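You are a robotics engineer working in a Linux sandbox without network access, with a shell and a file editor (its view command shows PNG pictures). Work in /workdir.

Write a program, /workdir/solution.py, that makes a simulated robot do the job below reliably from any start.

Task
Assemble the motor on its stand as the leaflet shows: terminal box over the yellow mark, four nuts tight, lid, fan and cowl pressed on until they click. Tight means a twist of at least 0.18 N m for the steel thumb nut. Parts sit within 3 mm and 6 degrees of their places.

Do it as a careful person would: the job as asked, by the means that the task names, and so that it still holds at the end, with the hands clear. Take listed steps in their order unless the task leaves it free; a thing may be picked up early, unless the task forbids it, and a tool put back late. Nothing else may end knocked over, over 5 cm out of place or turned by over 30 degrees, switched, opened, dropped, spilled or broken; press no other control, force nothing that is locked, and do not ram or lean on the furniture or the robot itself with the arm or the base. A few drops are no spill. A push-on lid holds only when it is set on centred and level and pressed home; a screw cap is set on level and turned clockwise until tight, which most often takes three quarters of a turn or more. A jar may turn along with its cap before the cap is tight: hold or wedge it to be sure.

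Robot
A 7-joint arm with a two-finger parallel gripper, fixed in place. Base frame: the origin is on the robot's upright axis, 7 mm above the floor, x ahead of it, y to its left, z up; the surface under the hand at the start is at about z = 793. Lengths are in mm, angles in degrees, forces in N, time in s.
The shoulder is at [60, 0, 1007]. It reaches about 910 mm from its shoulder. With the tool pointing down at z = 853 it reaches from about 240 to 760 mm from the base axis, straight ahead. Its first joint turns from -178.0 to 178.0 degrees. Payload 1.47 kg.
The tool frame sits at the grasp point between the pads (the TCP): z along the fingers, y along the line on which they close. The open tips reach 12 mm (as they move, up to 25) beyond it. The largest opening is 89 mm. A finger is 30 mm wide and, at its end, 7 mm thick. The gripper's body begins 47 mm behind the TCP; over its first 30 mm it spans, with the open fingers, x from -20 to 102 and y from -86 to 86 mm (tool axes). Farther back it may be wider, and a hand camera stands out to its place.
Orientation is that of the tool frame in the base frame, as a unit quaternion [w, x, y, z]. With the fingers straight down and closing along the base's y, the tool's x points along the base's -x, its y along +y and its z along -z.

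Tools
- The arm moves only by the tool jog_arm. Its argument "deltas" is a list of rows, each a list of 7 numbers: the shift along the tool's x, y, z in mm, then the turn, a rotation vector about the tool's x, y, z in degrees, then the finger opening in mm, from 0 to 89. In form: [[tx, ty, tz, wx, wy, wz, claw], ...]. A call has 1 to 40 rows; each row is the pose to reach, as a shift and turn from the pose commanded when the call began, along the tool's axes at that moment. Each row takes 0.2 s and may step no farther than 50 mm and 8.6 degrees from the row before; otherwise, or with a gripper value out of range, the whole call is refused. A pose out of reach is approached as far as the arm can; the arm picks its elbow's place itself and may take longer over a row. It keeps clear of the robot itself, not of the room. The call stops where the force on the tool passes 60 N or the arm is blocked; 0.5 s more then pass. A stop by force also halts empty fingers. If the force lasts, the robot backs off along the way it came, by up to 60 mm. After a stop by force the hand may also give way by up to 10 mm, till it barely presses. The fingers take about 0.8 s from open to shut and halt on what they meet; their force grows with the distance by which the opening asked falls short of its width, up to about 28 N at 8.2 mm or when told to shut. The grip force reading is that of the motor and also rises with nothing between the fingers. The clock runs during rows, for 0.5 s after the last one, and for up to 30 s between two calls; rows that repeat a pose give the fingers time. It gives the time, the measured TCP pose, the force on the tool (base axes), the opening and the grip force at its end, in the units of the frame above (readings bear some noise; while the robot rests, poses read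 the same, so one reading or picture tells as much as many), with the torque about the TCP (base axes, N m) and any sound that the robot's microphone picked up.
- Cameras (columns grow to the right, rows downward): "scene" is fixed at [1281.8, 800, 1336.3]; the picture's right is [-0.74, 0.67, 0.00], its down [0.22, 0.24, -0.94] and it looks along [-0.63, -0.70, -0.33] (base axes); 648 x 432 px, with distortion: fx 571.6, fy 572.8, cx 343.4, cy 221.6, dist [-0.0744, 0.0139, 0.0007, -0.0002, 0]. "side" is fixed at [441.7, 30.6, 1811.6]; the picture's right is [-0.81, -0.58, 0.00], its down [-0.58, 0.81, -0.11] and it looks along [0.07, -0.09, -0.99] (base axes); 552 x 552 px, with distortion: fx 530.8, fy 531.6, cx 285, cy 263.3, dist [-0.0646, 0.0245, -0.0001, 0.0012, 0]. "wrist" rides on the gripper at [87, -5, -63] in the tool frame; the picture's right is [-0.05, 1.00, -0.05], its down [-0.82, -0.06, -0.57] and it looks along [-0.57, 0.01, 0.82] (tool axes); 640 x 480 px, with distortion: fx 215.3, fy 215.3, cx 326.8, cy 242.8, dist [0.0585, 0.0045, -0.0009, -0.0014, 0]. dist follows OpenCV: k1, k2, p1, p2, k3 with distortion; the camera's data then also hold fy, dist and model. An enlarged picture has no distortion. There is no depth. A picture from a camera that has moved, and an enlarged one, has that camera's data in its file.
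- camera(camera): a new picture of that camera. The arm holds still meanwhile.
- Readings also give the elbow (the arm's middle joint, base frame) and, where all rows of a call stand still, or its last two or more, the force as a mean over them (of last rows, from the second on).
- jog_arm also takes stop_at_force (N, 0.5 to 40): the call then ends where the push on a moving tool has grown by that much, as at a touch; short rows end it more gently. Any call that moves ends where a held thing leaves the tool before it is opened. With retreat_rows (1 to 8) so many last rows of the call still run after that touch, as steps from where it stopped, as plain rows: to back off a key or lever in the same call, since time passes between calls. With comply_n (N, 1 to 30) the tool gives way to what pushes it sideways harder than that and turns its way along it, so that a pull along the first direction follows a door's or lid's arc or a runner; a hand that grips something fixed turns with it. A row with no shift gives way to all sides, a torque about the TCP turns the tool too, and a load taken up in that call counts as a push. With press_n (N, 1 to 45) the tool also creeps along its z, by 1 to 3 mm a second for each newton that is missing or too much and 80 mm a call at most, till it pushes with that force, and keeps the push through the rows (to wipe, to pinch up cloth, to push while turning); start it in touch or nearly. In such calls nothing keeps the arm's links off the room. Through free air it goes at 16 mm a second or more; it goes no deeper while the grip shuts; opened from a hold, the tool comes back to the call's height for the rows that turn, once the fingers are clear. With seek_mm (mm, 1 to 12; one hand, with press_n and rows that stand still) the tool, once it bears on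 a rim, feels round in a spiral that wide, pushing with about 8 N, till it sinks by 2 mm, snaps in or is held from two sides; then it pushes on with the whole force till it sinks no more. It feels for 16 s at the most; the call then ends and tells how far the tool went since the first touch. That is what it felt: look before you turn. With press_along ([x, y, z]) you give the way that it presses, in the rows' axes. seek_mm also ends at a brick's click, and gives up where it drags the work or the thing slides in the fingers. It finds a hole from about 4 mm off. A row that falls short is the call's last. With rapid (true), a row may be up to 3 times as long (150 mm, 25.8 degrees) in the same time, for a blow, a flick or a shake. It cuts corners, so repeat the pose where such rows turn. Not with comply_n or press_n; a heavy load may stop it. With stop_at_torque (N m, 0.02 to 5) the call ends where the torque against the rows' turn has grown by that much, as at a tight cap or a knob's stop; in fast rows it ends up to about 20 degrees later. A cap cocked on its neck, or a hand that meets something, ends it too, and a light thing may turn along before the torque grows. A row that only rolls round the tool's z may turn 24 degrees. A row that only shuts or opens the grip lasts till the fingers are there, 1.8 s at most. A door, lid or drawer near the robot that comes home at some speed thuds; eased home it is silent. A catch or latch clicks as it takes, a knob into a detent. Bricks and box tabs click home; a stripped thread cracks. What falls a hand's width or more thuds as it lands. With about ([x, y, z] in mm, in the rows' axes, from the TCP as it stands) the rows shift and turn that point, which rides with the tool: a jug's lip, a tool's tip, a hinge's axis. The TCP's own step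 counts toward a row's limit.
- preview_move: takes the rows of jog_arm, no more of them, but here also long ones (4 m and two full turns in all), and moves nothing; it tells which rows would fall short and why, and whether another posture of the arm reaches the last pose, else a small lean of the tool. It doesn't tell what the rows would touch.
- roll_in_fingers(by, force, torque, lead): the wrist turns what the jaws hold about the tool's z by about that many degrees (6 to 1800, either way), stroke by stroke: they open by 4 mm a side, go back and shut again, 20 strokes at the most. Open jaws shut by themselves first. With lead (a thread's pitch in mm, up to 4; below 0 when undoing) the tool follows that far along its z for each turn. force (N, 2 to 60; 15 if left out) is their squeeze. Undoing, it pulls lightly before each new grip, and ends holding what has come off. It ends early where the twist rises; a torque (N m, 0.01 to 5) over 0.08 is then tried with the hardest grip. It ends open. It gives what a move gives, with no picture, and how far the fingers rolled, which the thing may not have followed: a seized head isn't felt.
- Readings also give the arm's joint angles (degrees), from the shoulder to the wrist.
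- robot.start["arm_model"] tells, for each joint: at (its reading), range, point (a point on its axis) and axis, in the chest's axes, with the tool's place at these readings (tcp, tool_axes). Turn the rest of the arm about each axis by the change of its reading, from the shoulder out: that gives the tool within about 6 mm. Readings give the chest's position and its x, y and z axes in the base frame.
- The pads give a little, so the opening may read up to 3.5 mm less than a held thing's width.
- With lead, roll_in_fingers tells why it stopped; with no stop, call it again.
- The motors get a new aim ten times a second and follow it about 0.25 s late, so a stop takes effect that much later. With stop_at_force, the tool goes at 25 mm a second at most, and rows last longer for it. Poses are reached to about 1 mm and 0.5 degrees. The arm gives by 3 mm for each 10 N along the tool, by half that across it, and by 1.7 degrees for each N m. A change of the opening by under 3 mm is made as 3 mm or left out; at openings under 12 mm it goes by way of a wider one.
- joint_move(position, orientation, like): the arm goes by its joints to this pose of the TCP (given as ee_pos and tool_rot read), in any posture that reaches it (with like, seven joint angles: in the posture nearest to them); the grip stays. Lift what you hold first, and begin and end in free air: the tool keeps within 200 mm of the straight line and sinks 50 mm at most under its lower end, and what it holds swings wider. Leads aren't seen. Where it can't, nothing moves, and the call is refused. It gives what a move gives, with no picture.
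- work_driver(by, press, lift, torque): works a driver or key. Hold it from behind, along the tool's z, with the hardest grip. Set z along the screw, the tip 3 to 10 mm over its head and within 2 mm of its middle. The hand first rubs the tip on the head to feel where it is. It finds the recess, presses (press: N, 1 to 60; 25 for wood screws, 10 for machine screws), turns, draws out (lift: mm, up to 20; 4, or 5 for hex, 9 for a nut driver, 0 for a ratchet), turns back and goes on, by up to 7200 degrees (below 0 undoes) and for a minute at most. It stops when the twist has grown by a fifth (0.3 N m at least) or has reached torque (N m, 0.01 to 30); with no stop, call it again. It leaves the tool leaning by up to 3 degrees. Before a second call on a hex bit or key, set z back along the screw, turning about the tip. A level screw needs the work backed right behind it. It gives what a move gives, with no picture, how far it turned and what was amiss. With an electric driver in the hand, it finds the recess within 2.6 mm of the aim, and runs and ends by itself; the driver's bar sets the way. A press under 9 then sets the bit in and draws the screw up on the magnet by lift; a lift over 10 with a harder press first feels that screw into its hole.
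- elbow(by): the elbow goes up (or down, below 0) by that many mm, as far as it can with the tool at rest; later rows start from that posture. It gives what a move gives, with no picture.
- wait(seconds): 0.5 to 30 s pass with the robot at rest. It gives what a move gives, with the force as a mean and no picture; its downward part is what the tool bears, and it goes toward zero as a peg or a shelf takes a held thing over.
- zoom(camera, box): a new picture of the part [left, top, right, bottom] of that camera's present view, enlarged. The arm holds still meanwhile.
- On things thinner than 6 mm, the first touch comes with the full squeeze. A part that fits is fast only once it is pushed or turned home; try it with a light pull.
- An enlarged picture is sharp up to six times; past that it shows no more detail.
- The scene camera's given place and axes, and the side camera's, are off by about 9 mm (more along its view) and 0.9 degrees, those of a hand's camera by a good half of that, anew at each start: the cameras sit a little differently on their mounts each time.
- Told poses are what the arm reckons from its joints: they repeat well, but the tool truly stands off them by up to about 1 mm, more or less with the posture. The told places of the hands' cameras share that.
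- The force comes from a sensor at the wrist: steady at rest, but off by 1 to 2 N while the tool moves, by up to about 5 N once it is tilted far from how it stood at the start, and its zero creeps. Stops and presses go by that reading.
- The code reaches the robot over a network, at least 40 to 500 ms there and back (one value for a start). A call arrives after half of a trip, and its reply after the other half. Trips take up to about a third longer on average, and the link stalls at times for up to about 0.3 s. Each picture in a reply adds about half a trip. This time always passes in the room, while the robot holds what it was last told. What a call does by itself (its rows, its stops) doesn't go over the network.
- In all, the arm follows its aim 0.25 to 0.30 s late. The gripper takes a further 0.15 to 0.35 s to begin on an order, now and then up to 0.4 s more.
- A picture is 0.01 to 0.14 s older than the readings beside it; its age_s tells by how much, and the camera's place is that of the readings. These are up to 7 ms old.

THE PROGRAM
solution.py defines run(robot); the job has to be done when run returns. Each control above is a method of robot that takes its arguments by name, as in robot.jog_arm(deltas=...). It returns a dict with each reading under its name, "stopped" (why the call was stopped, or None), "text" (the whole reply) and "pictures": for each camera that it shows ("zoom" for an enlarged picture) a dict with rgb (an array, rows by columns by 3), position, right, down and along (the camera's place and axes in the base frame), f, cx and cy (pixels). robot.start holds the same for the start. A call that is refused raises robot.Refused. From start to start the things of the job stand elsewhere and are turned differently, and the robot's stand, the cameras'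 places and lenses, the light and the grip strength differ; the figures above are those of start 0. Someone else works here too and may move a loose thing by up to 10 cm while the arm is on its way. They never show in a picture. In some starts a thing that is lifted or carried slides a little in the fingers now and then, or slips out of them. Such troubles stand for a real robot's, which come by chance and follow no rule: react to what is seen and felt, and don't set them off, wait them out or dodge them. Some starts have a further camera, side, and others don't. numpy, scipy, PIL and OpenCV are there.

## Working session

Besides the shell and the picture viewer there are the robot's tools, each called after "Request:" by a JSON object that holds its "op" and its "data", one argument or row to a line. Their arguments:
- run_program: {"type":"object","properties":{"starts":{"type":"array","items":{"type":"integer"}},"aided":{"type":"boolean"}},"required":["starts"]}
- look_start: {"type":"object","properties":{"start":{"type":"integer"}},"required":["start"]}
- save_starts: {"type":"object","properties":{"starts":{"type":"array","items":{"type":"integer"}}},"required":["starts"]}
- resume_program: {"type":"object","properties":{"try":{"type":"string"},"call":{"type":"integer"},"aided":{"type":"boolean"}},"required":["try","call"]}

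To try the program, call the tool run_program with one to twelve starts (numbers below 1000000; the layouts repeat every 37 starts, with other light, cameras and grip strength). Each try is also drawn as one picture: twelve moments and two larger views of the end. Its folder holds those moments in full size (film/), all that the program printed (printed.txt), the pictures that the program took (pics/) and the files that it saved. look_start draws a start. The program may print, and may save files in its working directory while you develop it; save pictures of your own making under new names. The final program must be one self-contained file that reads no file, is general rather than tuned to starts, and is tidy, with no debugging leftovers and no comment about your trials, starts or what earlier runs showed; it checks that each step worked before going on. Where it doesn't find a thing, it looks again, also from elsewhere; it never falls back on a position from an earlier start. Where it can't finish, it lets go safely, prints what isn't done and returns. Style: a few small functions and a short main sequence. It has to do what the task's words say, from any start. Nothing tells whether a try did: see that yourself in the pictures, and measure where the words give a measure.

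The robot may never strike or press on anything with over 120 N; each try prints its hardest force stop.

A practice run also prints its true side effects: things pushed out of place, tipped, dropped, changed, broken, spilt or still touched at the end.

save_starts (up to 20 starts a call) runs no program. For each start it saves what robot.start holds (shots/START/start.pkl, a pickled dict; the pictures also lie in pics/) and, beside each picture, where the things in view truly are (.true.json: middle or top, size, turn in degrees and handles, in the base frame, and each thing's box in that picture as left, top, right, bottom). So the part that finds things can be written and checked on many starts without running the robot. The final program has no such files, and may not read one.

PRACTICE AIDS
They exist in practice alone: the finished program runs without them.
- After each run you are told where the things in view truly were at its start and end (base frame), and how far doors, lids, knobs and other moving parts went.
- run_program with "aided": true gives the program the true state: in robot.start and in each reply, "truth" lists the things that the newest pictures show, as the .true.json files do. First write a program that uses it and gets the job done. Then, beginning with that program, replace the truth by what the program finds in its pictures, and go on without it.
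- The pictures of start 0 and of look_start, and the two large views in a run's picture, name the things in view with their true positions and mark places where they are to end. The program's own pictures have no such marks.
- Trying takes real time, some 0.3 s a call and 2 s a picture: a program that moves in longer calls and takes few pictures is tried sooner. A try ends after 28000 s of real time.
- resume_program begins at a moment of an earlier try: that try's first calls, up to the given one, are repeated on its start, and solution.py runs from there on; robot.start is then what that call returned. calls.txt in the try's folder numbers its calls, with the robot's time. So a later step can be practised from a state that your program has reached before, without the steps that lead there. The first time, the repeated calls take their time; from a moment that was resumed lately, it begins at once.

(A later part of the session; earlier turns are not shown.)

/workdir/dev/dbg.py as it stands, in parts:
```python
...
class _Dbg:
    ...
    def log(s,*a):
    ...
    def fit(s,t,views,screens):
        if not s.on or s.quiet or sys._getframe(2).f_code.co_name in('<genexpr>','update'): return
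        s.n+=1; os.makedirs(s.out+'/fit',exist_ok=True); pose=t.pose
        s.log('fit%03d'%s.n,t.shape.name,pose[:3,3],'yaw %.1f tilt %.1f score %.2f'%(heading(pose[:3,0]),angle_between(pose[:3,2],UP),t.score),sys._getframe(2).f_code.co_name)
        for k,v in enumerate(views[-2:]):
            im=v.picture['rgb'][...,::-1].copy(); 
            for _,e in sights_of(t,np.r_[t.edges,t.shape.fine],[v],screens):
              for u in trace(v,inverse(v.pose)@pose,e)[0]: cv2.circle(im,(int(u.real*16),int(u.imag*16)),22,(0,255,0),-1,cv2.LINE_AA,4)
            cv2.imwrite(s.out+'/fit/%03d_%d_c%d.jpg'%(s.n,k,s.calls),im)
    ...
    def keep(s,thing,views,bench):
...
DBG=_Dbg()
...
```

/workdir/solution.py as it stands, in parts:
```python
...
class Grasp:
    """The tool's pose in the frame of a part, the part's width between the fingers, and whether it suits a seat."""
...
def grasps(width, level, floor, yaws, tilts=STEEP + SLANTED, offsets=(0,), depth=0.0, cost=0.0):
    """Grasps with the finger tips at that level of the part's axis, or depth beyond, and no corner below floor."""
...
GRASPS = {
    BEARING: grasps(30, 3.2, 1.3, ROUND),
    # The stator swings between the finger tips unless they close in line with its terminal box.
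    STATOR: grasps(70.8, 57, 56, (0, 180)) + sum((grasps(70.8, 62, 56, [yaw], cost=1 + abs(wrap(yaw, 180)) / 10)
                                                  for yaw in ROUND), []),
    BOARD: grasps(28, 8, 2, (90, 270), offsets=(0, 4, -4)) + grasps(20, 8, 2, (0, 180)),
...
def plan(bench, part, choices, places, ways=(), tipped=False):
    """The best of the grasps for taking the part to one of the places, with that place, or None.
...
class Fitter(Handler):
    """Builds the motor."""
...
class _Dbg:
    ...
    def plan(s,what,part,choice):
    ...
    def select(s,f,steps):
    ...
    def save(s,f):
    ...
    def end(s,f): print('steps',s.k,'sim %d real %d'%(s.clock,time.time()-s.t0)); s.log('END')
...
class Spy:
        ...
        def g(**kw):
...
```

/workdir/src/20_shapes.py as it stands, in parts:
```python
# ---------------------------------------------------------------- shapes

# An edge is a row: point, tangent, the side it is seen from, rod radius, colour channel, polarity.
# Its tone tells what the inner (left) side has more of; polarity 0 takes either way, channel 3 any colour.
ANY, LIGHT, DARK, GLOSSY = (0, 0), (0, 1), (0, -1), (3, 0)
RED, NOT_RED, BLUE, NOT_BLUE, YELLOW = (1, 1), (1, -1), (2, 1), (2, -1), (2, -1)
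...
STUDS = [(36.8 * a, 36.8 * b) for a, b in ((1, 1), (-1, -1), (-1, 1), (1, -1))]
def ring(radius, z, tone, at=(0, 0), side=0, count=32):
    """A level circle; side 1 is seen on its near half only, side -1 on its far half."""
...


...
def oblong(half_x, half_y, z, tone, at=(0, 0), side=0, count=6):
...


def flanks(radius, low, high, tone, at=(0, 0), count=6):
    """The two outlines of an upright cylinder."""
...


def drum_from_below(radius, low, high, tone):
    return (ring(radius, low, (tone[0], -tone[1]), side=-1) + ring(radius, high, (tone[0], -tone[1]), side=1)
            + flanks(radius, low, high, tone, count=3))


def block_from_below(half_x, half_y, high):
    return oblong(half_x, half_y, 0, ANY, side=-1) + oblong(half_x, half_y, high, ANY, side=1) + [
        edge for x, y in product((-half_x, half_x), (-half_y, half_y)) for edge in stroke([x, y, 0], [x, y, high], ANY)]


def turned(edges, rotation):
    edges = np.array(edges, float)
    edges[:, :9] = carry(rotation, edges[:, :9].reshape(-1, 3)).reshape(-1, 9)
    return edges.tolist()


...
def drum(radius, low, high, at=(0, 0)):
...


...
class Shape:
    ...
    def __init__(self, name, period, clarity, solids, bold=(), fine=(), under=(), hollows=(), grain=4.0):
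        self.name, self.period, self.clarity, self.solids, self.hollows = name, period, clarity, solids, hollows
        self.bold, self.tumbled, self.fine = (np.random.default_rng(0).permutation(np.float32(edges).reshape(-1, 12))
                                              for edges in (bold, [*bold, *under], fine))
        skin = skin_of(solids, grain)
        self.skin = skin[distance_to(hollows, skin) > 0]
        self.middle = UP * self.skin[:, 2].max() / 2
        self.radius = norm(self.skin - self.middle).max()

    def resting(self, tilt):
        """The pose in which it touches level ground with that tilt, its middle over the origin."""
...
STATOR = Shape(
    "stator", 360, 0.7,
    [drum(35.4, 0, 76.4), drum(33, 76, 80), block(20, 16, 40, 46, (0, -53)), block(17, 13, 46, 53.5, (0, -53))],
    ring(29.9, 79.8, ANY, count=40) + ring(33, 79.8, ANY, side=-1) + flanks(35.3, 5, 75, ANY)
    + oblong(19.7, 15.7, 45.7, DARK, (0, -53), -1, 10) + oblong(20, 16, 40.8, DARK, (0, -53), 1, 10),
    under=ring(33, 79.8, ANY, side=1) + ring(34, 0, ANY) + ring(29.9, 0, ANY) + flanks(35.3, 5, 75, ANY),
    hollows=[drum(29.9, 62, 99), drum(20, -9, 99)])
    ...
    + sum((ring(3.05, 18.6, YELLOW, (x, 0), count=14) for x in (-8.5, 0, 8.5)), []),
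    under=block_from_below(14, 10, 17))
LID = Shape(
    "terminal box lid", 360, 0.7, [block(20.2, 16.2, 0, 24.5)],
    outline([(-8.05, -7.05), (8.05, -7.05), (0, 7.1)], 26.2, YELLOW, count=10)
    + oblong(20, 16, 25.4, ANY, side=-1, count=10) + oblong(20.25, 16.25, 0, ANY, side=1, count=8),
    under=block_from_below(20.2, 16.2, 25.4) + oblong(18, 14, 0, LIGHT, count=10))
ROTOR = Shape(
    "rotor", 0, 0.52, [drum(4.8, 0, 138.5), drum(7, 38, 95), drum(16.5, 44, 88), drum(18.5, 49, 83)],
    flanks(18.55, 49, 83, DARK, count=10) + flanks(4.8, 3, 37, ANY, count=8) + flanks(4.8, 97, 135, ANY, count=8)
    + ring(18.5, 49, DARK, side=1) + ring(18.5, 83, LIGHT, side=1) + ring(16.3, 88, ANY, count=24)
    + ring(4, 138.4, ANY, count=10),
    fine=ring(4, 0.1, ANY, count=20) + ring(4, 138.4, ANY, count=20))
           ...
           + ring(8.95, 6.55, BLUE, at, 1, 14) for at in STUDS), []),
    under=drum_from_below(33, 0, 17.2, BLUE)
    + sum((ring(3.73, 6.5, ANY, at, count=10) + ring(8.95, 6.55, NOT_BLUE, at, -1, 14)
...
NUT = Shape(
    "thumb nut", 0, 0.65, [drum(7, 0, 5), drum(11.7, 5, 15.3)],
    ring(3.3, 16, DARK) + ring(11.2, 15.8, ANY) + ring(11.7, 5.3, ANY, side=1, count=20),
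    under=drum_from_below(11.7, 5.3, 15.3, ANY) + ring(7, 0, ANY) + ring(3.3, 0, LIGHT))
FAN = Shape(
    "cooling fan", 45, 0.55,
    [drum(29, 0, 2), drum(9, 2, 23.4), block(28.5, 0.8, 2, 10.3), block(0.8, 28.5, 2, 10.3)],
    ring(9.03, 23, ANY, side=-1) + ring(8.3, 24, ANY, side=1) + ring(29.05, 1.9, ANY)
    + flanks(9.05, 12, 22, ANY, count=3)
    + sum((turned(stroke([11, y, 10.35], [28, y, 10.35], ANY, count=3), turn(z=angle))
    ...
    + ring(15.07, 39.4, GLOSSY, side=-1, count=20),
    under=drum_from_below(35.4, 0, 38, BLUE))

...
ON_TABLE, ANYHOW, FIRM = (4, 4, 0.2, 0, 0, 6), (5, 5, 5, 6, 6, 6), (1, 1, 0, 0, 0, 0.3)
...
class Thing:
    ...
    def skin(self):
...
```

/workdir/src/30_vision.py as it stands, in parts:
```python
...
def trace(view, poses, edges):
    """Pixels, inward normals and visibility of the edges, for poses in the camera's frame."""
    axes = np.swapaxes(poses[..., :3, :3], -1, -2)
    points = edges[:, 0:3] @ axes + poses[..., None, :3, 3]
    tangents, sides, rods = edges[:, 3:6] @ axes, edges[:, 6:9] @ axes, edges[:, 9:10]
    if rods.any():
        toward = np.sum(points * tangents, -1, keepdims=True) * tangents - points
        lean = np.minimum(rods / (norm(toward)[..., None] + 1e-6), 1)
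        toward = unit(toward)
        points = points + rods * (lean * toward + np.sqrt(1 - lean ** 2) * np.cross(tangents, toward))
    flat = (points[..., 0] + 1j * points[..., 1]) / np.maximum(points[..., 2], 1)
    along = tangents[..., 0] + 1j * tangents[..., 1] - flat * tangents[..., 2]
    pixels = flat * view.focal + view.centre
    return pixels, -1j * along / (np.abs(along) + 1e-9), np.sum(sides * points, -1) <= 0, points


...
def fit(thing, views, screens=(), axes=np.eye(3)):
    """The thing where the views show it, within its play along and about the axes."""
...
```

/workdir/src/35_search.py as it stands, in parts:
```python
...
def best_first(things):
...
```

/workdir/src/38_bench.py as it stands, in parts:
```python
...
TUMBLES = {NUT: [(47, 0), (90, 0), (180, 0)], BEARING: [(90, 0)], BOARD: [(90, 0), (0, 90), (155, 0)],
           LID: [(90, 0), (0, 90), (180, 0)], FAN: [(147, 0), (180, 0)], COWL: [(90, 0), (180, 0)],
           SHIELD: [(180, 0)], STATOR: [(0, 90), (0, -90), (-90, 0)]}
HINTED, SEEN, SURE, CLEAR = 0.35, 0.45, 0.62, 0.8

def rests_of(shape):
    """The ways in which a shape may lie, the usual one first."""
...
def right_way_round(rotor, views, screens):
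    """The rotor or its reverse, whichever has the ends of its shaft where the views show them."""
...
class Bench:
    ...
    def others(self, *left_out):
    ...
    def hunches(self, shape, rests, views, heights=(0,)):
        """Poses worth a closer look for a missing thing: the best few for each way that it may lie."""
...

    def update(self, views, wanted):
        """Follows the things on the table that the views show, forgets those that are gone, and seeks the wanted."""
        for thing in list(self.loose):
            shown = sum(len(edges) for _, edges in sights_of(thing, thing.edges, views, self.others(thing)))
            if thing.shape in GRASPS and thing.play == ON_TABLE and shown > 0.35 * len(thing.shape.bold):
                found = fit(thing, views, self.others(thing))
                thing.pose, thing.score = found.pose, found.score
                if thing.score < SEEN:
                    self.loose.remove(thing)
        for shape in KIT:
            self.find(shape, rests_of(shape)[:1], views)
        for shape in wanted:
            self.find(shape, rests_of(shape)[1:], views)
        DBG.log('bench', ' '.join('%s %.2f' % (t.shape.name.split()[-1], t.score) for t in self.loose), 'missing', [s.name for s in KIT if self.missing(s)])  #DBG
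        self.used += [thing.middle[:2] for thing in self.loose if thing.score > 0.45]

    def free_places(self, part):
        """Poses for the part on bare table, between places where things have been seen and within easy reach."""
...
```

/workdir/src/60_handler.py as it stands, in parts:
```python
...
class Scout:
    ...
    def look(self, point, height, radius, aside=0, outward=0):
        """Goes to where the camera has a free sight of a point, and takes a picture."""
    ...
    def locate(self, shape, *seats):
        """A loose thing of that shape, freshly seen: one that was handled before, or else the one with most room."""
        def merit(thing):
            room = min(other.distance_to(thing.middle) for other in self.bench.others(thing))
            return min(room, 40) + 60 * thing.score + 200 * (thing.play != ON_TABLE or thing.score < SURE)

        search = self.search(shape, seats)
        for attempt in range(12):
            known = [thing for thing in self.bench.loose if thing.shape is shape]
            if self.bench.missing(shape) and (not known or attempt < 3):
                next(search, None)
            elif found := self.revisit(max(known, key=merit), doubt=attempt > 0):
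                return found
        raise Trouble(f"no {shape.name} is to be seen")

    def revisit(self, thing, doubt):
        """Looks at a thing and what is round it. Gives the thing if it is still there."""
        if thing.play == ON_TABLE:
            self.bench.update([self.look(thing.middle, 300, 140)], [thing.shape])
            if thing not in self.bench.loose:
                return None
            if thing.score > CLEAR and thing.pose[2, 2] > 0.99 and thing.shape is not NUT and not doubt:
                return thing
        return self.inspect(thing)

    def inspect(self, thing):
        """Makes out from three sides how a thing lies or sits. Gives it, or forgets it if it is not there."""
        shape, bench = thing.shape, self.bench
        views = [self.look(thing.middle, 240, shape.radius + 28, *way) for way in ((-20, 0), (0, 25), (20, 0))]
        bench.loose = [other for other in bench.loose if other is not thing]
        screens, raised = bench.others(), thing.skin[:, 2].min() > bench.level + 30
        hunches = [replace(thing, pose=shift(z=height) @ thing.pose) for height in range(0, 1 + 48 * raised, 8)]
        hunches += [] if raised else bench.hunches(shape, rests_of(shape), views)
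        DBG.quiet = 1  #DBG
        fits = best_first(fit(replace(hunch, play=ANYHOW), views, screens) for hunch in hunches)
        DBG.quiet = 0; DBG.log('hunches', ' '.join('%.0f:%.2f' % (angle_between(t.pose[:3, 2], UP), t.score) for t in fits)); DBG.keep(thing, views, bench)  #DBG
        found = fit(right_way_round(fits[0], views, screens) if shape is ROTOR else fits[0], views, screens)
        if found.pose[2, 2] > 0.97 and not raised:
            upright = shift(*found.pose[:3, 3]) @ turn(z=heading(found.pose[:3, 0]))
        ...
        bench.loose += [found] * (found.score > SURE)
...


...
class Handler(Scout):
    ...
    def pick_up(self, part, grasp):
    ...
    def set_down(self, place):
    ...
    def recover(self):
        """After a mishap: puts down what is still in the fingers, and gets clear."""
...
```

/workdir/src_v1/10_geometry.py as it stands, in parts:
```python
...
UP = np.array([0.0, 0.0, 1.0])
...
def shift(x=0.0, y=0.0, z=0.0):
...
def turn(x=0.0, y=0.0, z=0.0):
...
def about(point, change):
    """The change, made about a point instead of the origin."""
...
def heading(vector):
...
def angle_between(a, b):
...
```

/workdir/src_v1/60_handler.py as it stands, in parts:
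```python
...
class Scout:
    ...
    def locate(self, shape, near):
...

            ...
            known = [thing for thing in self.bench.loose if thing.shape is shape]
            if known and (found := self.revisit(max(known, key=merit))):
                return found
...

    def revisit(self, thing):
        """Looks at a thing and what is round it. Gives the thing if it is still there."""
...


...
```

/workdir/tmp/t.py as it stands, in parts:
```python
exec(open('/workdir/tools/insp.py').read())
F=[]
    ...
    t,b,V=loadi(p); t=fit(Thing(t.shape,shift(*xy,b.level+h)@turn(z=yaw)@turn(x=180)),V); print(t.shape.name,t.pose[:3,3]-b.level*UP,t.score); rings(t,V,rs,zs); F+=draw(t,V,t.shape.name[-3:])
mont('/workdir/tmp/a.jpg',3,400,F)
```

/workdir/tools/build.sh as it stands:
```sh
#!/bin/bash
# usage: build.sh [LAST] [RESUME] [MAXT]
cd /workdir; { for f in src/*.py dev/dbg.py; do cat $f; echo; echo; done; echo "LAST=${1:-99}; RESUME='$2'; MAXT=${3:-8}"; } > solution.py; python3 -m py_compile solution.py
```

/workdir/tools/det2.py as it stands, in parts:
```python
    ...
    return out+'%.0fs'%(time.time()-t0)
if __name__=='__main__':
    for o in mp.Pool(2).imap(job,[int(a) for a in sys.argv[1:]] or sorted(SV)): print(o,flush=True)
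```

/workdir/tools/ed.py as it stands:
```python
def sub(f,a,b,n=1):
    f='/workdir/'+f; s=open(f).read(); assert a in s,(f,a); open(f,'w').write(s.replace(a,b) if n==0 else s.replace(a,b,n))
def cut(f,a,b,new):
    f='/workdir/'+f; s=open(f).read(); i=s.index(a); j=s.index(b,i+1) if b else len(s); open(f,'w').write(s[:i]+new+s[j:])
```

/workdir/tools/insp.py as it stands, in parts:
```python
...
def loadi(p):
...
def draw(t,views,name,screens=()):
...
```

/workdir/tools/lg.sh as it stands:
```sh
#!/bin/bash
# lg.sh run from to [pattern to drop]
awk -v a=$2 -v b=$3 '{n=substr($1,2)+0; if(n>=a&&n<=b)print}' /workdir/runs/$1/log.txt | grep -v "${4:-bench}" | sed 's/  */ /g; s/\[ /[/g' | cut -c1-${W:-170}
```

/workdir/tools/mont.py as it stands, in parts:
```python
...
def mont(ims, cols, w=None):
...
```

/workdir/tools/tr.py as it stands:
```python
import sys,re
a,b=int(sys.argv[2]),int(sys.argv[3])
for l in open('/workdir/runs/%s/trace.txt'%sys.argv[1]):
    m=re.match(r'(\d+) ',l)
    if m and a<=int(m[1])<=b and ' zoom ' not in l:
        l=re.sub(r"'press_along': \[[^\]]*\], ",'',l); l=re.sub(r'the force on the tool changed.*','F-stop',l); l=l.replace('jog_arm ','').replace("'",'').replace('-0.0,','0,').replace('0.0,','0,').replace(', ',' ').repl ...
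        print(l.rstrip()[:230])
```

```bash
cd /workdir && cat > tmp/e.py <<'EOF'
exec(open('/workdir/tools/ed.py').read())
S='src/20_shapes.py'
sub(S,'''# An edge is a row: point, tangent, the side it is seen from, rod radius, colour channel, polarity.
''','''# An edge is a row: point, tangent, the side it is seen from, rod radius, colour channel, polarity.
''')
cut(S,'def drum_from_below','def block_from_below','')
sub(S,'''        self.bold, self.tumbled, self.fine = (np.random.default_rng(0).permutation(np.float32(edges).reshape(-1, 12))
                                              for edges in (bold, [*bold, *under], fine))
''','''        self.bold, self.fine = seen_from((0, bold)), seen_from((0, fine))
        self.tumbled = seen_from((1, bold), (-1, under)) if under else self.bold
''')
sub(S,'''def turned(edges, rotation):''','''def seen_from(*groups):
    """Shuffled edges, the level ones marked as seen from above (1), from below (-1) or both."""
    edges = [[*edge, way * (edge[5] == 0)] for way, group in groups for edge in group]
    return np.random.default_rng(0).permutation(np.float32(edges).reshape(-1, 13))


def turned(edges, rotation):''')
sub(S,"    under=ring(33, 79.8, ANY, side=1) + ring(34, 0, ANY) + ring(29.9, 0, ANY) + flanks(35.3, 5, 75, ANY),",
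"    under=ring(33, 79.8, ANY, side=1) + ring(33, 0, ANY) + ring(29.9, 0, ANY) + oblong(20, 16, 45.7, LIGHT, (0, -53), 1),")
sub(S,"    under=block_from_below(14, 10, 17))","""    under=block_from_below(14, 10, 17)
    + sum((flanks(3, 17.4, 19, YELLOW, (x, 0), 2) + flanks(1.5, 19.5, 21.5, YELLOW, (x, 0), 2)
           + ring(1.5, 21.8, BLUE, (x, 0), 1, 6) for x in (-8.5, 0, 8.5)), []))""")
cut(S,"    under=drum_from_below(33, 0, 17.2, BLUE)","NUT = ","""    under=ring(15.3, 2.5, LIGHT) + ring(19.2, 0, DARK) + ring(25.8, 2.3, LIGHT) + ring(29.7, 4.6, DARK)
    + sum((ring(3.73, 6.5, ANY, at, count=10) + ring(8.95, 6.55, NOT_BLUE, at, -1, 14)
           + ring(8.95, 12.7, NOT_BLUE, at, 1, 14) for at in STUDS), []),
    hollows=[drum(31, -9, 5)])
""")
sub(S,"    under=drum_from_below(11.7, 5.3, 15.3, ANY) + ring(7, 0, ANY) + ring(3.3, 0, LIGHT))",
"""    under=ring(3.3, 1.1, LIGHT, count=20) + ring(4.4, 0, ANY, count=20) + ring(6.9, 0, ANY) + ring(11.2, 5.1, ANY)
    + ring(11.7, 15.3, ANY, side=1, count=20) + flanks(11.7, 6, 15, ANY, count=3),
    hollows=[drum(4.4, -9, 1.5)])""")
sub(S,"    under=drum_from_below(35.4, 0, 38, BLUE))",
"""    under=ring(35.4, 0, NOT_BLUE, side=-1) + ring(35.4, 37.5, NOT_BLUE, side=1) + ring(34, 0, LIGHT, side=1)
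    + sum((ring(radius, 37.4, GLOSSY, count=24) for radius in (29.1, 23.5, 20.5, 15)), []),
    hollows=[drum(34, -9, 37.3)])""")
V='src/30_vision.py'
sub(V,'''    return pixels, -1j * along / (np.abs(along) + 1e-9), np.sum(sides * points, -1) <= 0, points''',
'''    facing = (np.sum(sides * points, -1) <= 0) & (edges[:, 12] * np.sum(axes[..., 2:, :] * points, -1) <= 0)
    return pixels, -1j * along / (np.abs(along) + 1e-9), facing, points''')
H='src/60_handler.py'
cut(H,"        shape, bench = thing.shape, self.bench\n","# ------------------------------------","""        views = [self.look(thing.middle, 240, thing.shape.radius + 28, *way) for way in ((-20, 0), (0, 25), (20, 0))]
        self.bench.loose = [other for other in self.bench.loose if other is not thing]
        DBG.keep(thing, views, self.bench)  #DBG
        found = self.bench.make_out(thing, views)
        DBG.fit(found, views, self.bench.others())  #DBG
        if found.score > SURE:
            self.bench.loose.append(found)
            return found
        return None


""")
sub('src/38_bench.py','''    def update(self, views, wanted):''','''    def make_out(self, thing, views):
        """The thing as close views show it, whichever way up it is."""
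        def best_of(poses, play=ANYHOW):
            fits = [fit(Thing(shape, pose, play), views, self.others()) for pose in poses]
            for found in fits:
                found.score -= 0.05 * max(0, self.level - found.skin[:, 2].min() - 1)
            DBG.log('hunches', ' '.join('%.0f:%.2f' % (angle_between(t.pose[:3, 2], UP), t.score) for t in best_first(fits)))  #DBG
            return best_first(fits)[0]

        shape = thing.shape
        if thing.skin[:, 2].min() > self.level + 30:
            found = best_of(shift(z=height) @ thing.pose for height in range(0, 49, 8))
        else:
            found = best_of(hunch.pose for hunch in [thing, *self.hunches(shape, rests_of(shape), views)])
        if shape is ROTOR:
            return best_of([right_way_round(found, views, self.others()).pose])
        found = best_of(found.pose @ about(shape.middle, turn(*flip)) for flip in ((0, 0), (180, 0), (0, 180)))
        if found.pose[2, 2] < 0.97:
            return found
        upright = best_of([shift(*found.pose[:3, 3]) @ turn(z=heading(found.pose[:3, 0]))], (2, 2, 2, 0, 0, 4))
        return upright if upright.score > found.score - 0.06 else found

    def update(self, views, wanted):''')
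sub('dev/dbg.py',"in('<genexpr>','update')","in('<genexpr>','<listcomp>','best_of','update')")
EOF
python3 tmp/e.py
cat > tools/insp1.py <<'EOF'
exec(open('/workdir/tools/insp.py').read())
import multiprocessing as mp
cv2.setNumThreads(1)
def job(p):
    L=[]; DBG.log=lambda *a:L.append(' '.join(a[1].split()[:6])); t,b,V=loadi(p); t0=time.time(); f=b.make_out(t,V)
    return '%s %s => %d:%.2f z%.1f | %s %.0fs'%(p,t.shape.name.split()[-1],angle_between(f.pose[:3,2],UP),f.score,f.skin[:,2].min()-b.level,' | '.join(L),time.time()-t0),draw(f,V,p.replace('/','_'))[-1]
if __name__=='__main__':
    F=[]
    for o,f in mp.Pool(2).imap(job,[a.replace('runs/','').replace('.pkl','') for a in sys.argv[1:]]): print(o,flush=True); F.append(cv2.imread(f))
    cv2.imwrite('/workdir/tmp/a.jpg',mont(F,6,260))
EOF
python3 tools/insp1.py runs/038_start9/insp* runs/037_start7/insp_c{215,244,259,274,291,298,329}.pkl
```

```text
038_start9/insp_c107 shield => 179:1.41 z-0.3 | 178:1.42 179:1.41 179:1.41 0:0.84 0:0.84 0:0.84 | 179:1.41 0:0.84 0:0.84 6s
038_start9/insp_c128 cowl => 179:1.01 z1.1 | 180:1.01 180:0.90 180:0.89 1:0.69 6:0.31 75:0.26 | 180:1.01 1:0.71 1:0.71 8s
038_start9/insp_c147 cowl => 89:0.60 z-0.1 | 90:0.61 90:0.61 90:0.60 94:0.37 7:0.27 4:0.25 | 90:0.60 90:0.60 91:0.55 7s
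038_start9/insp_c168 lid => 89:1.00 z-1.6 | 89:0.99 89:0.94 95:0.77 91:0.62 169:0.51 85:0.49 | 89:1.00 90:0.65 90:0.64 10s
038_start9/insp_c26 nut => 48:0.88 z-1.0 | 49:0.88 48:0.87 49:0.86 48:0.83 87:0.41 2:0.31 | 48:0.88 133:0.28 133:0.28 9s
038_start9/insp_c44 nut => 179:0.75 z-0.5 | 180:0.76 179:0.74 180:0.74 34:0.52 2:0.48 1:0.40 | 180:0.75 2:0.47 2:0.47 9s
038_start9/insp_c67 board => 0:1.12 z-0.6 | 1:1.12 1:1.12 1:1.12 30:0.56 156:0.46 158:0.38 | 1:1.12 179:0.62 179:0.62 | 0:1.12 10s
038_start9/insp_c84 board => 91:0.69 z0.8 | 91:0.70 91:0.69 89:0.49 155:0.44 157:0.39 72:0.38 | 91:0.69 90:0.51 90:0.51 9s
038_start9/insp_c9 nut => 0:0.96 z-0.4 | 2:0.96 2:0.96 1:0.96 1:0.95 39:0.66 43:0.59 | 2:0.96 178:0.50 178:0.50 | 0:0.96 9s
037_start7/insp_c215 lid => 175:1.09 z-2.0 | 176:1.09 176:1.09 2:0.62 2:0.60 92:0.57 89:0.48 | 176:1.09 1:0.60 8:0.35 5s
037_start7/insp_c244 lid => 176:1.11 z-1.7 | 179:1.18 177:1.10 0:0.61 1:0.60 2:0.58 92:0.56 | 177:1.11 1:0.62 2:0.60 5s
037_start7/insp_c259 lid => 88:0.97 z-2.1 | 89:0.98 89:0.97 91:0.59 171:0.56 171:0.56 3:0.40 | 89:0.97 93:0.65 93:0.65 6s
037_start7/insp_c274 lid => 91:1.16 z-0.8 | 91:1.17 91:1.17 2:0.44 2:0.43 67:0.37 87:0.33 | 91:1.16 90:0.88 90:0.88 5s
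037_start7/insp_c291 lid => 177:1.13 z-1.7 | 177:1.13 177:1.13 1:0.67 1:0.67 1:0.67 91:0.57 | 177:1.13 1:0.67 1:0.67 5s
037_start7/insp_c298 lid => 178:1.06 z-2.3 | 178:1.06 178:1.05 0:0.66 0:0.66 82:0.44 86:0.14 | 178:1.06 1:0.66 1:0.66 5s
037_start7/insp_c329 lid => 178:1.09 z-1.8 | 178:1.09 178:1.08 2:0.65 2:0.64 2:0.64 102:0.31 | 178:1.09 2:0.64 2:0.64 5s
```

View /workdir/tmp/a.jpg

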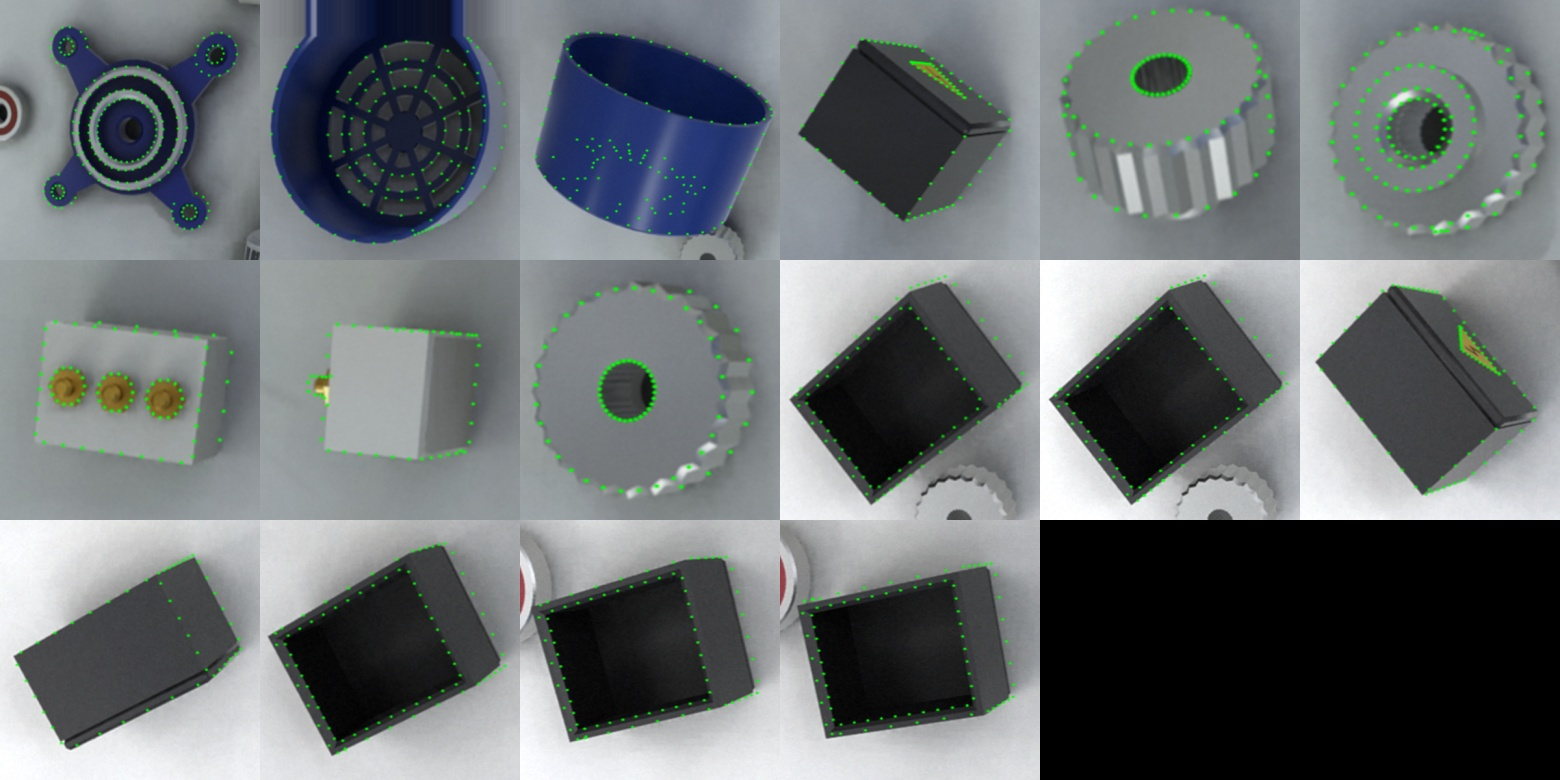

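```bash
cd /workdir && cat > tmp/e.py <<'EOF'
exec(open('/workdir/tools/ed.py').read())
S='src/20_shapes.py'
sub(S,'hollows=[drum(34, -9, 37.3)]','hollows=[drum(32.5, -9, 37.3)]')
sub(S,'oblong(18, 14, 0, LIGHT, count=10)','oblong(17.5, 13.5, 0, LIGHT, count=10)')
H='src/60_handler.py'
sub(H,'''            if thing.score > CLEAR and thing.pose[2, 2] > 0.99 and thing.shape is not NUT and not doubt:
                return thing
''','')
sub(H,'def revisit(self, thing, doubt):','def revisit(self, thing):')
sub(H,'self.revisit(max(known, key=merit), doubt=attempt > 0)','self.revisit(max(known, key=merit))')
sub('src/38_bench.py','HINTED, SEEN, SURE, CLEAR = 0.35, 0.45, 0.62, 0.8','HINTED, SEEN, SURE = 0.35, 0.45, 0.62')
EOF
python3 tmp/e.py;  python3 tools/insp1.py runs/038_start9/insp_c{147,128,168}.pkl runs/037_start7/insp_c215.pkl
cat > dev/exp2.py <<'EOF'

def flip_tips(self, shape):
    sg=np.sign(self.tilt) or 1
    return [((180-min(a,180))*1.5, shape.resting(turn(*self.pose[:3,1]*min(a,180 if shape is FAN else 90)*sg))) for a in {abs(self.tilt)+lean for lean in range(33,80,8)}]
def run(robot):
    robot=Spy(robot); f=Fitter(robot); DBG.select(f,[])
    keep=Grasp.tips; Grasp.tips=flip_tips
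    for shape,n in ((FAN,1),(STATOR,1)):
        try:
            part=f.locate(shape)
            for k in range(n):
                if part.pose[2,2]<-0.8: break
                ch=[replace(g,cost=g.cost-abs(g.tilt)/3+max(0,100-abs(g.tilt))*0.8) for g in (GRASPS[FAN] if shape is FAN else grasps(70.8,38,0,(90,270),(30,45,-30,-45),depth=8))]
                c=plan(f.bench,part,ch,f.bench.free_places(part),tipped=True); DBG.plan('flip',part,c)
                if not c: break
                f.pick_up(part,c[0]); f.set_down(c[1]); part=f.inspect(f.bench.loose[-1])
                if not part: break
        except f.mishaps as e:
            DBG.log('TROUBLE',e); f.recover()
    DBG.k-=1; DBG.save(f); DBG.end(f)
EOF
tools/build.sh 99 /workdir/runs/038_start9/st02_c172.pkl 10; cat dev/exp2.py >> solution.py; tail -2 runs/038_start9/calls.txt
```

```text
038_start9/insp_c147 cowl => 89:0.86 z-0.0 | 90:0.87 90:0.72 90:0.72 90:0.70 7:0.27 4:0.25 | 90:0.86 91:0.68 91:0.68 7s
038_start9/insp_c128 cowl => 179:1.01 z1.1 | 180:1.01 180:0.89 180:0.89 1:0.69 6:0.31 94:0.29 | 180:1.01 1:0.71 1:0.71 9s
038_start9/insp_c168 lid => 89:1.03 z-1.4 | 89:1.04 89:0.99 90:0.63 95:0.60 172:0.51 173:0.50 | 89:1.03 90:0.63 91:0.58 10s
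037_start7/insp_c215 lid => 179:1.07 z-0.0 | 179:1.07 179:1.07 2:0.62 2:0.60 89:0.48 91:0.43 | 179:1.07 2:0.62 2:0.60 6s
204 614.9 s jog_arm
205 615.1 s zoom
```

Request:
{"op": "resume_program", "data": {
  "try": "038_start9",
  "call": 205
}}

```text
start 9: the program ran to its end; ended at 714 s after 36 calls; force stops 0; side effects: none; picture: runs/039_start9/film.png
truly, at the start (base frame, mm): ball bearing middle [411.0, 111.0, 799.0], turned -117.0 degrees; ball bearing middle [398.0, 385.0, 799.0], turned 76.0 degrees; stator middle [604.0, 277.0, 835.0], turned -69.0 degrees; rotor middle [458.0, 220.0, 813.0], turned 135.0 degrees; end shield middle [597.0, -40.0, 804.0], turned 158.0 degrees; terminal board middle [732.0, 315.0, 805.0], turned -35.0 degrees; steel thumb nut middle [622.0, 361.0, 803.0], turned -63.0 degrees; steel thumb nut middle [625.0, -134.0, 803.0], turned 143.0 degrees; steel thumb nut middle [696.0, 133.0, 803.0], turned 163.0 degrees; steel thumb nut middle [453.0, -49.0, 803.0], turned -42.0 degrees; terminal box lid middle [377.0, 222.0, 808.0], turned 143.0 degrees; cooling fan middle [513.0, -152.0, 807.0], turned 12.0 degrees; fan cowl middle [726.0, -56.0, 814.0], turned -5.0 degrees; motor stand middle [593.0, 111.0, 867.0], turned -97.0 degrees
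truly, at the end (base frame, mm): ball bearing middle [411.0, 111.0, 799.0], turned -117.0 degrees; ball bearing middle [398.0, 385.0, 799.0], turned 76.0 degrees; stator middle [604.0, 277.0, 835.0], turned -69.0 degrees; rotor middle [458.0, 220.0, 813.0], turned 135.0 degrees; end shield middle [447.0, 324.0, 804.0], turned 129.0 degrees; terminal board middle [531.0, 330.0, 809.0], turned -54.0 degrees; steel thumb nut middle [622.0, 361.0, 803.0], turned -63.0 degrees; steel thumb nut middle [587.0, -149.0, 803.0], turned -62.0 degrees; steel thumb nut middle [696.0, 133.0, 803.0], turned 163.0 degrees; steel thumb nut middle [453.0, -49.0, 803.0], turned -42.0 degrees; terminal box lid middle [603.0, -55.0, 815.0], turned -36.0 degrees; cooling fan middle [561.0, -116.0, 809.0], turned -112.0 degrees; fan cowl middle [507.0, -31.0, 830.0], turned 71.0 degrees; motor stand middle [593.0, 111.0, 867.0], turned -97.0 degrees; leaflet middle [915.0, 205.0, 927.0], turned -83.0 degrees; dusting brush middle [650.0, 517.0, 803.0], turned -139.0 degrees
steps 2 sim 713 real 453
```

```bash
cd /workdir && tools/lg.sh 039_start9 0 340 "STEP\|take$" ; rm -f tmp/a.jpg; python3 tools/mont.py tmp/a.jpg 4 400 runs/039_start9/fit/005*
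```

```text
[2] MISS [1.93 -1.09 -0.58 0.36 0.17 -0.24]
[3] bench leaflet 0.86 stator 0.70 bearing 0.94 bearing 1.03 fan 1.14 holder 0.69 rotor 0.87 nut 0.98 nut 1.11 nut 1.02 nut 0.87 board 0.69 shield 0.90 cowl 0.76 lid 0.98
[4] MISS [1.57 -0.83 0.08 -0.07 0.16 -0.16]
[9] hunches 0:1.03 0:1.03 0:1.03 0:1.02 144:0.25 140:0.20 137:0.10 174:-0.08 178:-0.14 177:-0.17
[9] hunches 0:1.03 179:-0.16 179:-0.16
[9] hunches 0:1.03
[9] fit001 cooling fan [512.72 -151.46 794.83] yaw 56.9 tilt 0.0 score 1.03 revisit
[9] PLAN flip cooling fan w 18 tilt -60 cost 176.0 r477 att [60. 2. 92.] bend 80 -> r504 att [-8. 32. 14.] bend 92 tip 92
[11] fit002 cooling fan [513.1 -152.23 794.88] yaw 57.1 tilt 0.0 score 1.11 see
[15] took cooling fan opening 17.7 off [-0. -0.02 0.25 -0.03 -0.16 0.15]
[26] hunches 150:1.12 149:1.10 146:1.05 176:0.71 176:0.63 175:0.61 3:0.39 7:0.20 91:-0.02
[26] hunches 150:1.12 32:-0.40 32:-0.40
[26] fit005 cooling fan [566.2 -111.82 818.45] yaw -48.8 tilt 149.7 score 1.12 run
[30] bench leaflet 0.86 stator 1.13 bearing 0.94 bearing 0.92 holder 0.69 rotor 0.91 nut 1.26 nut 1.04 nut 1.02 nut 0.87 board 0.69 shield 0.90 cowl 0.76 lid 0.98 fan 1.1
[36] hunches 1:1.07 1:1.05 1:1.05 1:1.05 85:0.19 95:0.16 101:0.15 78:-0.04 95:-0.10 101:-0.12 102:-0.17 104:-0.17 96:-0.23
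[36] hunches 1:1.08 179:0.97 179:0.88
[36] hunches 0:1.07
[36] fit006 stator [619.75 283.45 794.47] yaw -69.3 tilt 0.0 score 1.07 revisit
[36] PLAN flip stator none
[36] END
```

View /workdir/tmp/a.jpg

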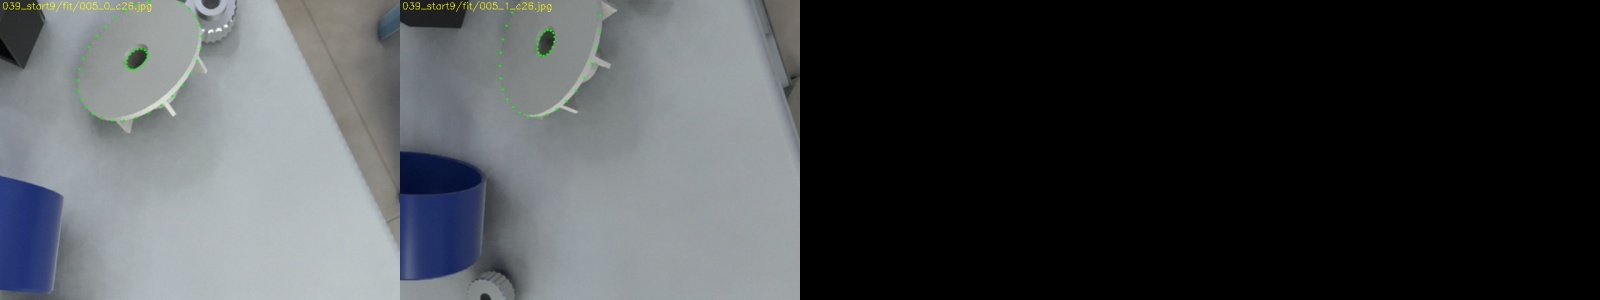

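```bash
cd /workdir && cat > tmp/e.py <<'EOF'
exec(open('/workdir/tools/ed.py').read())
sub('src/38_bench.py','''        found = best_of(found.pose @ about(shape.middle, turn(*flip)) for flip in ((0, 0), (180, 0), (0, 180)))
''','''        if (180, 0) in TUMBLES[shape] or abs(found.pose[2, 2]) < 0.5:
            found = best_of(found.pose @ about(shape.middle, turn(*flip)) for flip in ((0, 0), (180, 0), (0, 180)))
''')
EOF
python3 tmp/e.py; tools/build.sh 99 /workdir/runs/039_start9/st02_c36.pkl 10
```

```text
(no output)
```

Request:
{"op": "resume_program", "data": {
  "try": "039_start9",
  "call": 241
}}

```text
start 9: the program ran to its end; ended at 1170 s after 167 calls; force stops 0; side effects: none; picture: runs/040_start9/film.png
truly, at the start (base frame, mm): ball bearing middle [411.0, 111.0, 799.0], turned -117.0 degrees; ball bearing middle [398.0, 385.0, 799.0], turned 76.0 degrees; stator middle [604.0, 277.0, 835.0], turned -69.0 degrees; rotor middle [458.0, 220.0, 813.0], turned 135.0 degrees; end shield middle [597.0, -40.0, 804.0], turned 158.0 degrees; terminal board middle [732.0, 315.0, 805.0], turned -35.0 degrees; steel thumb nut middle [622.0, 361.0, 803.0], turned -63.0 degrees; steel thumb nut middle [625.0, -134.0, 803.0], turned 143.0 degrees; steel thumb nut middle [696.0, 133.0, 803.0], turned 163.0 degrees; steel thumb nut middle [453.0, -49.0, 803.0], turned -42.0 degrees; terminal box lid middle [377.0, 222.0, 808.0], turned 143.0 degrees; cooling fan middle [513.0, -152.0, 807.0], turned 12.0 degrees; fan cowl middle [726.0, -56.0, 814.0], turned -5.0 degrees; motor stand middle [593.0, 111.0, 867.0], turned -97.0 degrees
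truly, at the end (base frame, mm): ball bearing middle [593.0, 110.0, 850.0], turned -140.0 degrees; ball bearing middle [398.0, 385.0, 799.0], turned 76.0 degrees; stator middle [577.0, 112.0, 883.0], turned -97.0 degrees; rotor middle [458.0, 220.0, 813.0], turned 135.0 degrees; end shield middle [447.0, 324.0, 804.0], turned 129.0 degrees; terminal board middle [542.0, 117.0, 899.0], turned 83.0 degrees; steel thumb nut middle [622.0, 361.0, 803.0], turned -63.0 degrees; steel thumb nut middle [587.0, -149.0, 803.0], turned -62.0 degrees; steel thumb nut middle [696.0, 133.0, 803.0], turned 163.0 degrees; steel thumb nut middle [453.0, -49.0, 803.0], turned -42.0 degrees; terminal box lid middle [595.0, 111.0, 917.0], turned -137.0 degrees; cooling fan middle [561.0, -116.0, 809.0], turned -112.0 degrees; fan cowl middle [507.0, -31.0, 830.0], turned 71.0 degrees; motor stand middle [593.0, 111.0, 867.0], turned -97.0 degrees; leaflet middle [915.0, 205.0, 927.0], turned -83.0 degrees; dusting brush middle [650.0, 517.0, 803.0], turned -139.0 degrees
TROUBLE step 5 call 106: the arm did not get through <install put_on fetch move_aside set_down go follow>
TROUBLE step 5 call 146: the arm did not get through <install find locate revisit inspect look go follow>
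TROUBLE step 5 call 149: the arm did not get through <install find locate revisit inspect look go follow>
TROUBLE step 5 call 152: the arm did not get through <install find locate revisit inspect look go follow>
TROUBLE step 5 call 155: the arm did not get through <install find locate revisit inspect look go follow>
TROUBLE step 5 call 158: the arm did not get through <install find locate revisit inspect look go follow>
TROUBLE step 5 call 161: the arm did not get through <install find locate revisit inspect look go follow>
TROUBLE step 5 call 164: the arm did not get through <install find locate revisit inspect look go follow>
Stopped because the arm did not get through. Not done: terminal box lid, rotor, ball bearing, end shield, thumb nut, thumb nut, thumb nut, thumb nut, tightening the nuts, cooling fan, fan cowl
steps 5 sim 1169 real 490
```

```bash
cd /workdir && W=230 tools/lg.sh 040_start9 50 150 "STEP\|take$\|hunches\|bench" ; python3 tools/tr.py 040_start9 100 110;  python3 tools/tr.py 040_start9 143 149
```

```text
[51] fit015 stator [594.06 110.27 842.87] yaw -97.2 tilt 0.0 score 0.94 confirm
[51] sits? stator [0.69 0.22 -0.31] tilt 0.0 yaw -0.0 score 0.94
[57] fit016 terminal board [537.49 322.23 808.31] yaw 128.8 tilt 89.8 score 0.69 revisit
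[57] sits? terminal board [-203.18 -29.74 -80.56] tilt 89.8 yaw 46.1 score 0.69
[57] PLAN seat on stator terminal board none
[57] PLAN aside terminal board w 20 tilt -60 cost 34.8 r575 att [-30. 0. 90.] bend 60 -> r650 att [-60. 2. -92.] bend 90 tip 0
[59] fit017 terminal board [538.75 321.4 808.38] yaw 129.2 tilt 89.8 score 0.87 see
[63] took terminal board opening 20.1 off [-0.38 0.21 -0.11 0.21 -0.09 0.39]
[75] fit020 terminal board [642.22 291.88 794.65] yaw 116.4 tilt 0.0 score 1.08 revisit
[75] PLAN seat on stator terminal board w 28 tilt 0 cost 4.8 r647 att [-0. 0. -0.] bend 58 -> r491 att [-0. 0. -21.] bend 56 tip 0
[77] fit021 terminal board [642. 291.69 794.68] yaw 116.7 tilt 0.0 score 0.94 see
[81] took terminal board opening 27.9 off [-0.49 0.18 0.25 -0.09 -0.14 0.09]
[84] fit024 terminal board [540.12 116.19 927.44] yaw 82.6 tilt 1.5 score 1.05 check_load
[84] slid 0.20 [-0.17 -0.05 -0. 0.08 -0.05 -0.2 ] opening 27.9
[85] fit025 stator [594.33 110.48 842.87] yaw -97.1 tilt 0.0 score 1.03 see
[85] base moved [-0.25 0.24 0. 0. 0. 0.16]
[87] gap 4.7 [0.2 0.4 -0.3] [-0.38 0.38]
[89] gap 0.0 [-0.2 0.5 0.4] [-0.38 0.08]
[92] fit026 terminal board [542.18 116.98 889.41] yaw 82.8 tilt 0.5 score 1.06 see
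[92] sits? terminal board [-0.05 0.45 0.54] tilt 0.5 yaw -0.1 score 1.06
[98] fit027 terminal box lid [592.77 -47.56 813.91] yaw 164.1 tilt 89.7 score 1.07 revisit
[98] sits? terminal box lid [157.03 70.87 -75.46] tilt 89.7 yaw -98.9 score 1.07
[98] PLAN seat on stator terminal box lid none
[98] PLAN aside terminal box lid w 32.3 tilt -52 cost 29.9 r559 att [19. 33. -30.] bend 106 -> r640 att [-52. 1. -92.] bend 83 tip 0
[100] fit028 terminal box lid [590.33 -46.95 814.05] yaw 164.3 tilt 89.7 score 1.17 see
[104] took terminal box lid opening 31.9 off [-0.79 0.66 0.31 0.38 0.21 0.88]
[106] ! jog_arm {'out of reach, approached as far as the arm can': 'row 17 (row 17: joint 1 at its end (1 is at the shoulder); short by 3.0 mm and 1.0 degrees)'}
[106] TROUBLE step 5 call 106: the arm did not get through <install put_on fetch move_aside set_down go follow> 
[107] ! jog_arm {'out of reach, approached as far as the arm can': 'row 5 (row 5: joint 1 at its end (1 is at the shoulder); short by 3.0 mm and 0.0 degrees)'}
[109] ! jog_arm {'out of reach, approached as far as the arm can': 'row 1 (row 1: joint 1 at its end (1 is at the shoulder); short by 10.0 mm and 1.0 degrees)'}
[116] fit031 terminal box lid [602.28 144.28 983.92] yaw 111.4 tilt 31.5 score 0.17 revisit
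[122] fit032 terminal box lid [547.02 121.56 881.21] yaw -96.8 tilt 0.0 score 0.30 search
[146] ! jog_arm {'out of reach, approached as far as the arm can': "row 20 (row 20: the arm would meet the robot's body; short by 8.0 mm and 3.0 degrees)"}
[146] TROUBLE step 5 call 146: the arm did not get through <install find locate revisit inspect look go follow> 
[147] ! jog_arm {'out of reach, approached as far as the arm can': "row 1 (row 1: the arm would meet the robot's body; short by 12.0 mm and 0.0 degrees)"}
[149] ! jog_arm {'out of reach, approached as far as the arm can': "row 26 (row 26: the arm would meet the robot's body; short by 7.0 mm and 4.0 degrees)"}
[149] TROUBLE step 5 call 149: the arm did not get through <install find locate revisit inspect look go follow> 
[150] ! jog_arm {'out of reach, approached as far as the arm can': "row 2 (row 2: the arm would meet the robot's body; short by 9.0 mm and 0.0 degrees)"}
101 {n: 2 d: [-2.0 0.7 1.1 -0.5 -0.9 0.1 40.3]} -> 969.7 [637.4 -80.5 869.7] F [0.3 0.7 0.0] [-0.07 0.05 0.07] o 40.9 0.1 [153 -64 -145 41 -12 107 32] {}
102 {force: 7 n: 25 d: [-4.4 2.0 47.8 -2.2 -5.4 1.8 40.3]} -> 975.5 [614.0 -63.6 832.2] F [0.2 0.4 0.1] [-0.04 0.02 0.05] o 40.9 0.1 [152 -64 -144 49 -12 106 35] {}
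103 {n: 3 d: [0 0 0 0 0 0 0.0]} -> 977.2 [614.0 -63.6 831.1] F [0.31 0.61 0.08] [-0.08 0.03 0.08] o 31.9 28.0 [152 -65 -144 48 -12 106 34] {}
105 {force: 16 n: 11 d: [-13.5 0 -17.4 0 0 0 0.0]} -> 980.7 [613.8 -64.2 853.8] F [0.1 0.8 -0.3] [-0.07 0.02 0.07] o 31.9 28.0 [152 -64 -143 46 -12 109 35] {}
106 {n: 29 d: [-150.7 -293.3 108.9 -5.1 87.2 31.9 0.0]} -> 985.1 [626.9 150 1004.0] F [0.6 0.5 -0.1] [-0.04 0.07 -0.02] o 31.9 28.1 [176 -65 -91 50 -86 130 92] {out of reach approached as far as the arm can: row 17 (row 17: joint 
107 {force: 14 n: 15 d: [8.7 11.1 -26.5 0 0 0 0.0]} -> 987.1 [626.1 148.3 1010.6] F [0.8 0.7 -0.1] [-0.07 0.09 -0.04] o 31.9 28.3 [175 -64 -91 50 -86 130 92] {out of reach approached as far as the arm can: row 5 (row 5: joint 1 at
108 {n: 3 d: [0 0 0 0 0 0 39.9]} -> 988.8 [626.1 148.3 1010.4] F [0.43 0.67 0.05] [-0.07 0.04 0.0] o 40.0 0.1 [175 -64 -91 50 -86 130 92] {}
109 {n: 5 d: [0 0 -55.0 4.4 1.4 2.0 39.9]} -> 989.8 [626.0 149.9 1014.3] F [0.3 0.5 0.3] [-0.03 0.03 -0.01] o 40.0 0.1 [175 -64 -90 50 -86 130 92] {out of reach approached as far as the arm can: row 1 (row 1: joint 1 at its end (1
110 joint_move {position: [592.7 201.6 982.4] orientation: [-0.1980462491994128 0.9492216691426394 0.22805325665386916 0.08802055519973895] like: [20.72911882576057 0 0 110 0 70 -28.15640964165798]} -> 994.1 [592.4 201.9 982.1] F 
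144 {n: 9 d: [-14.7 -62.6 49.5 -0.4 -36.3 -3.0 89.0]} -> 1056.6 [421.7 302.5 1087.3] F [0.24 0.57 0.18] [-0.06 0.07 0.04] o 88.3 0.0 [10 25 34 67 1 114 -8] {}
146 {n: 35 d: [-544.0 -311.4 442.1 -63.9 1.9 -105.5 89.0]} -> 1092.9 [10.9 144.4 970.1] F [0.1 0.6 -0.2] [-0.07 0.01 -0.02] o 88.3 0.2 [107 -45 5 152 0 96 0] {out of reach approached as far as the arm can: "row 20 (row 20: the arm
147 {n: 5 d: [0 0 -55.0 0 0 0 89.0]} -> 1093.8 [10.4 145.1 972.0] F [0.3 0.7 0.3] [-0.05 0.05 -0.04] o 88.3 0.1 [106 -45 5 151 0 97 0] {out of reach approached as far as the arm can: "row 1 (row 1: the arm would meet the robots bo
148 joint_move {position: [592.7 201.6 982.4] orientation: [-0.1980462491994128 0.9492216691426394 0.22805325665386916 0.08802055519973895] like: [20.72911882576057 0 0 110 0 70 -28.15640964165798]} -> 1097.6 [592.1 202.1 982.5] F
149 {n: 39 d: [-843.7 -267.2 -128.6 -23.5 -15.4 -141.4 89.0]} -> 1105.0 [2.6 86.9 970.6] F [0.2 0.3 0.2] [-0.02 0.03 -0.01] o 88.3 0.0 [93 -79 21 161 12 105 -21] {out of reach approached as far as the arm can: "row 26 (row 26: the
```

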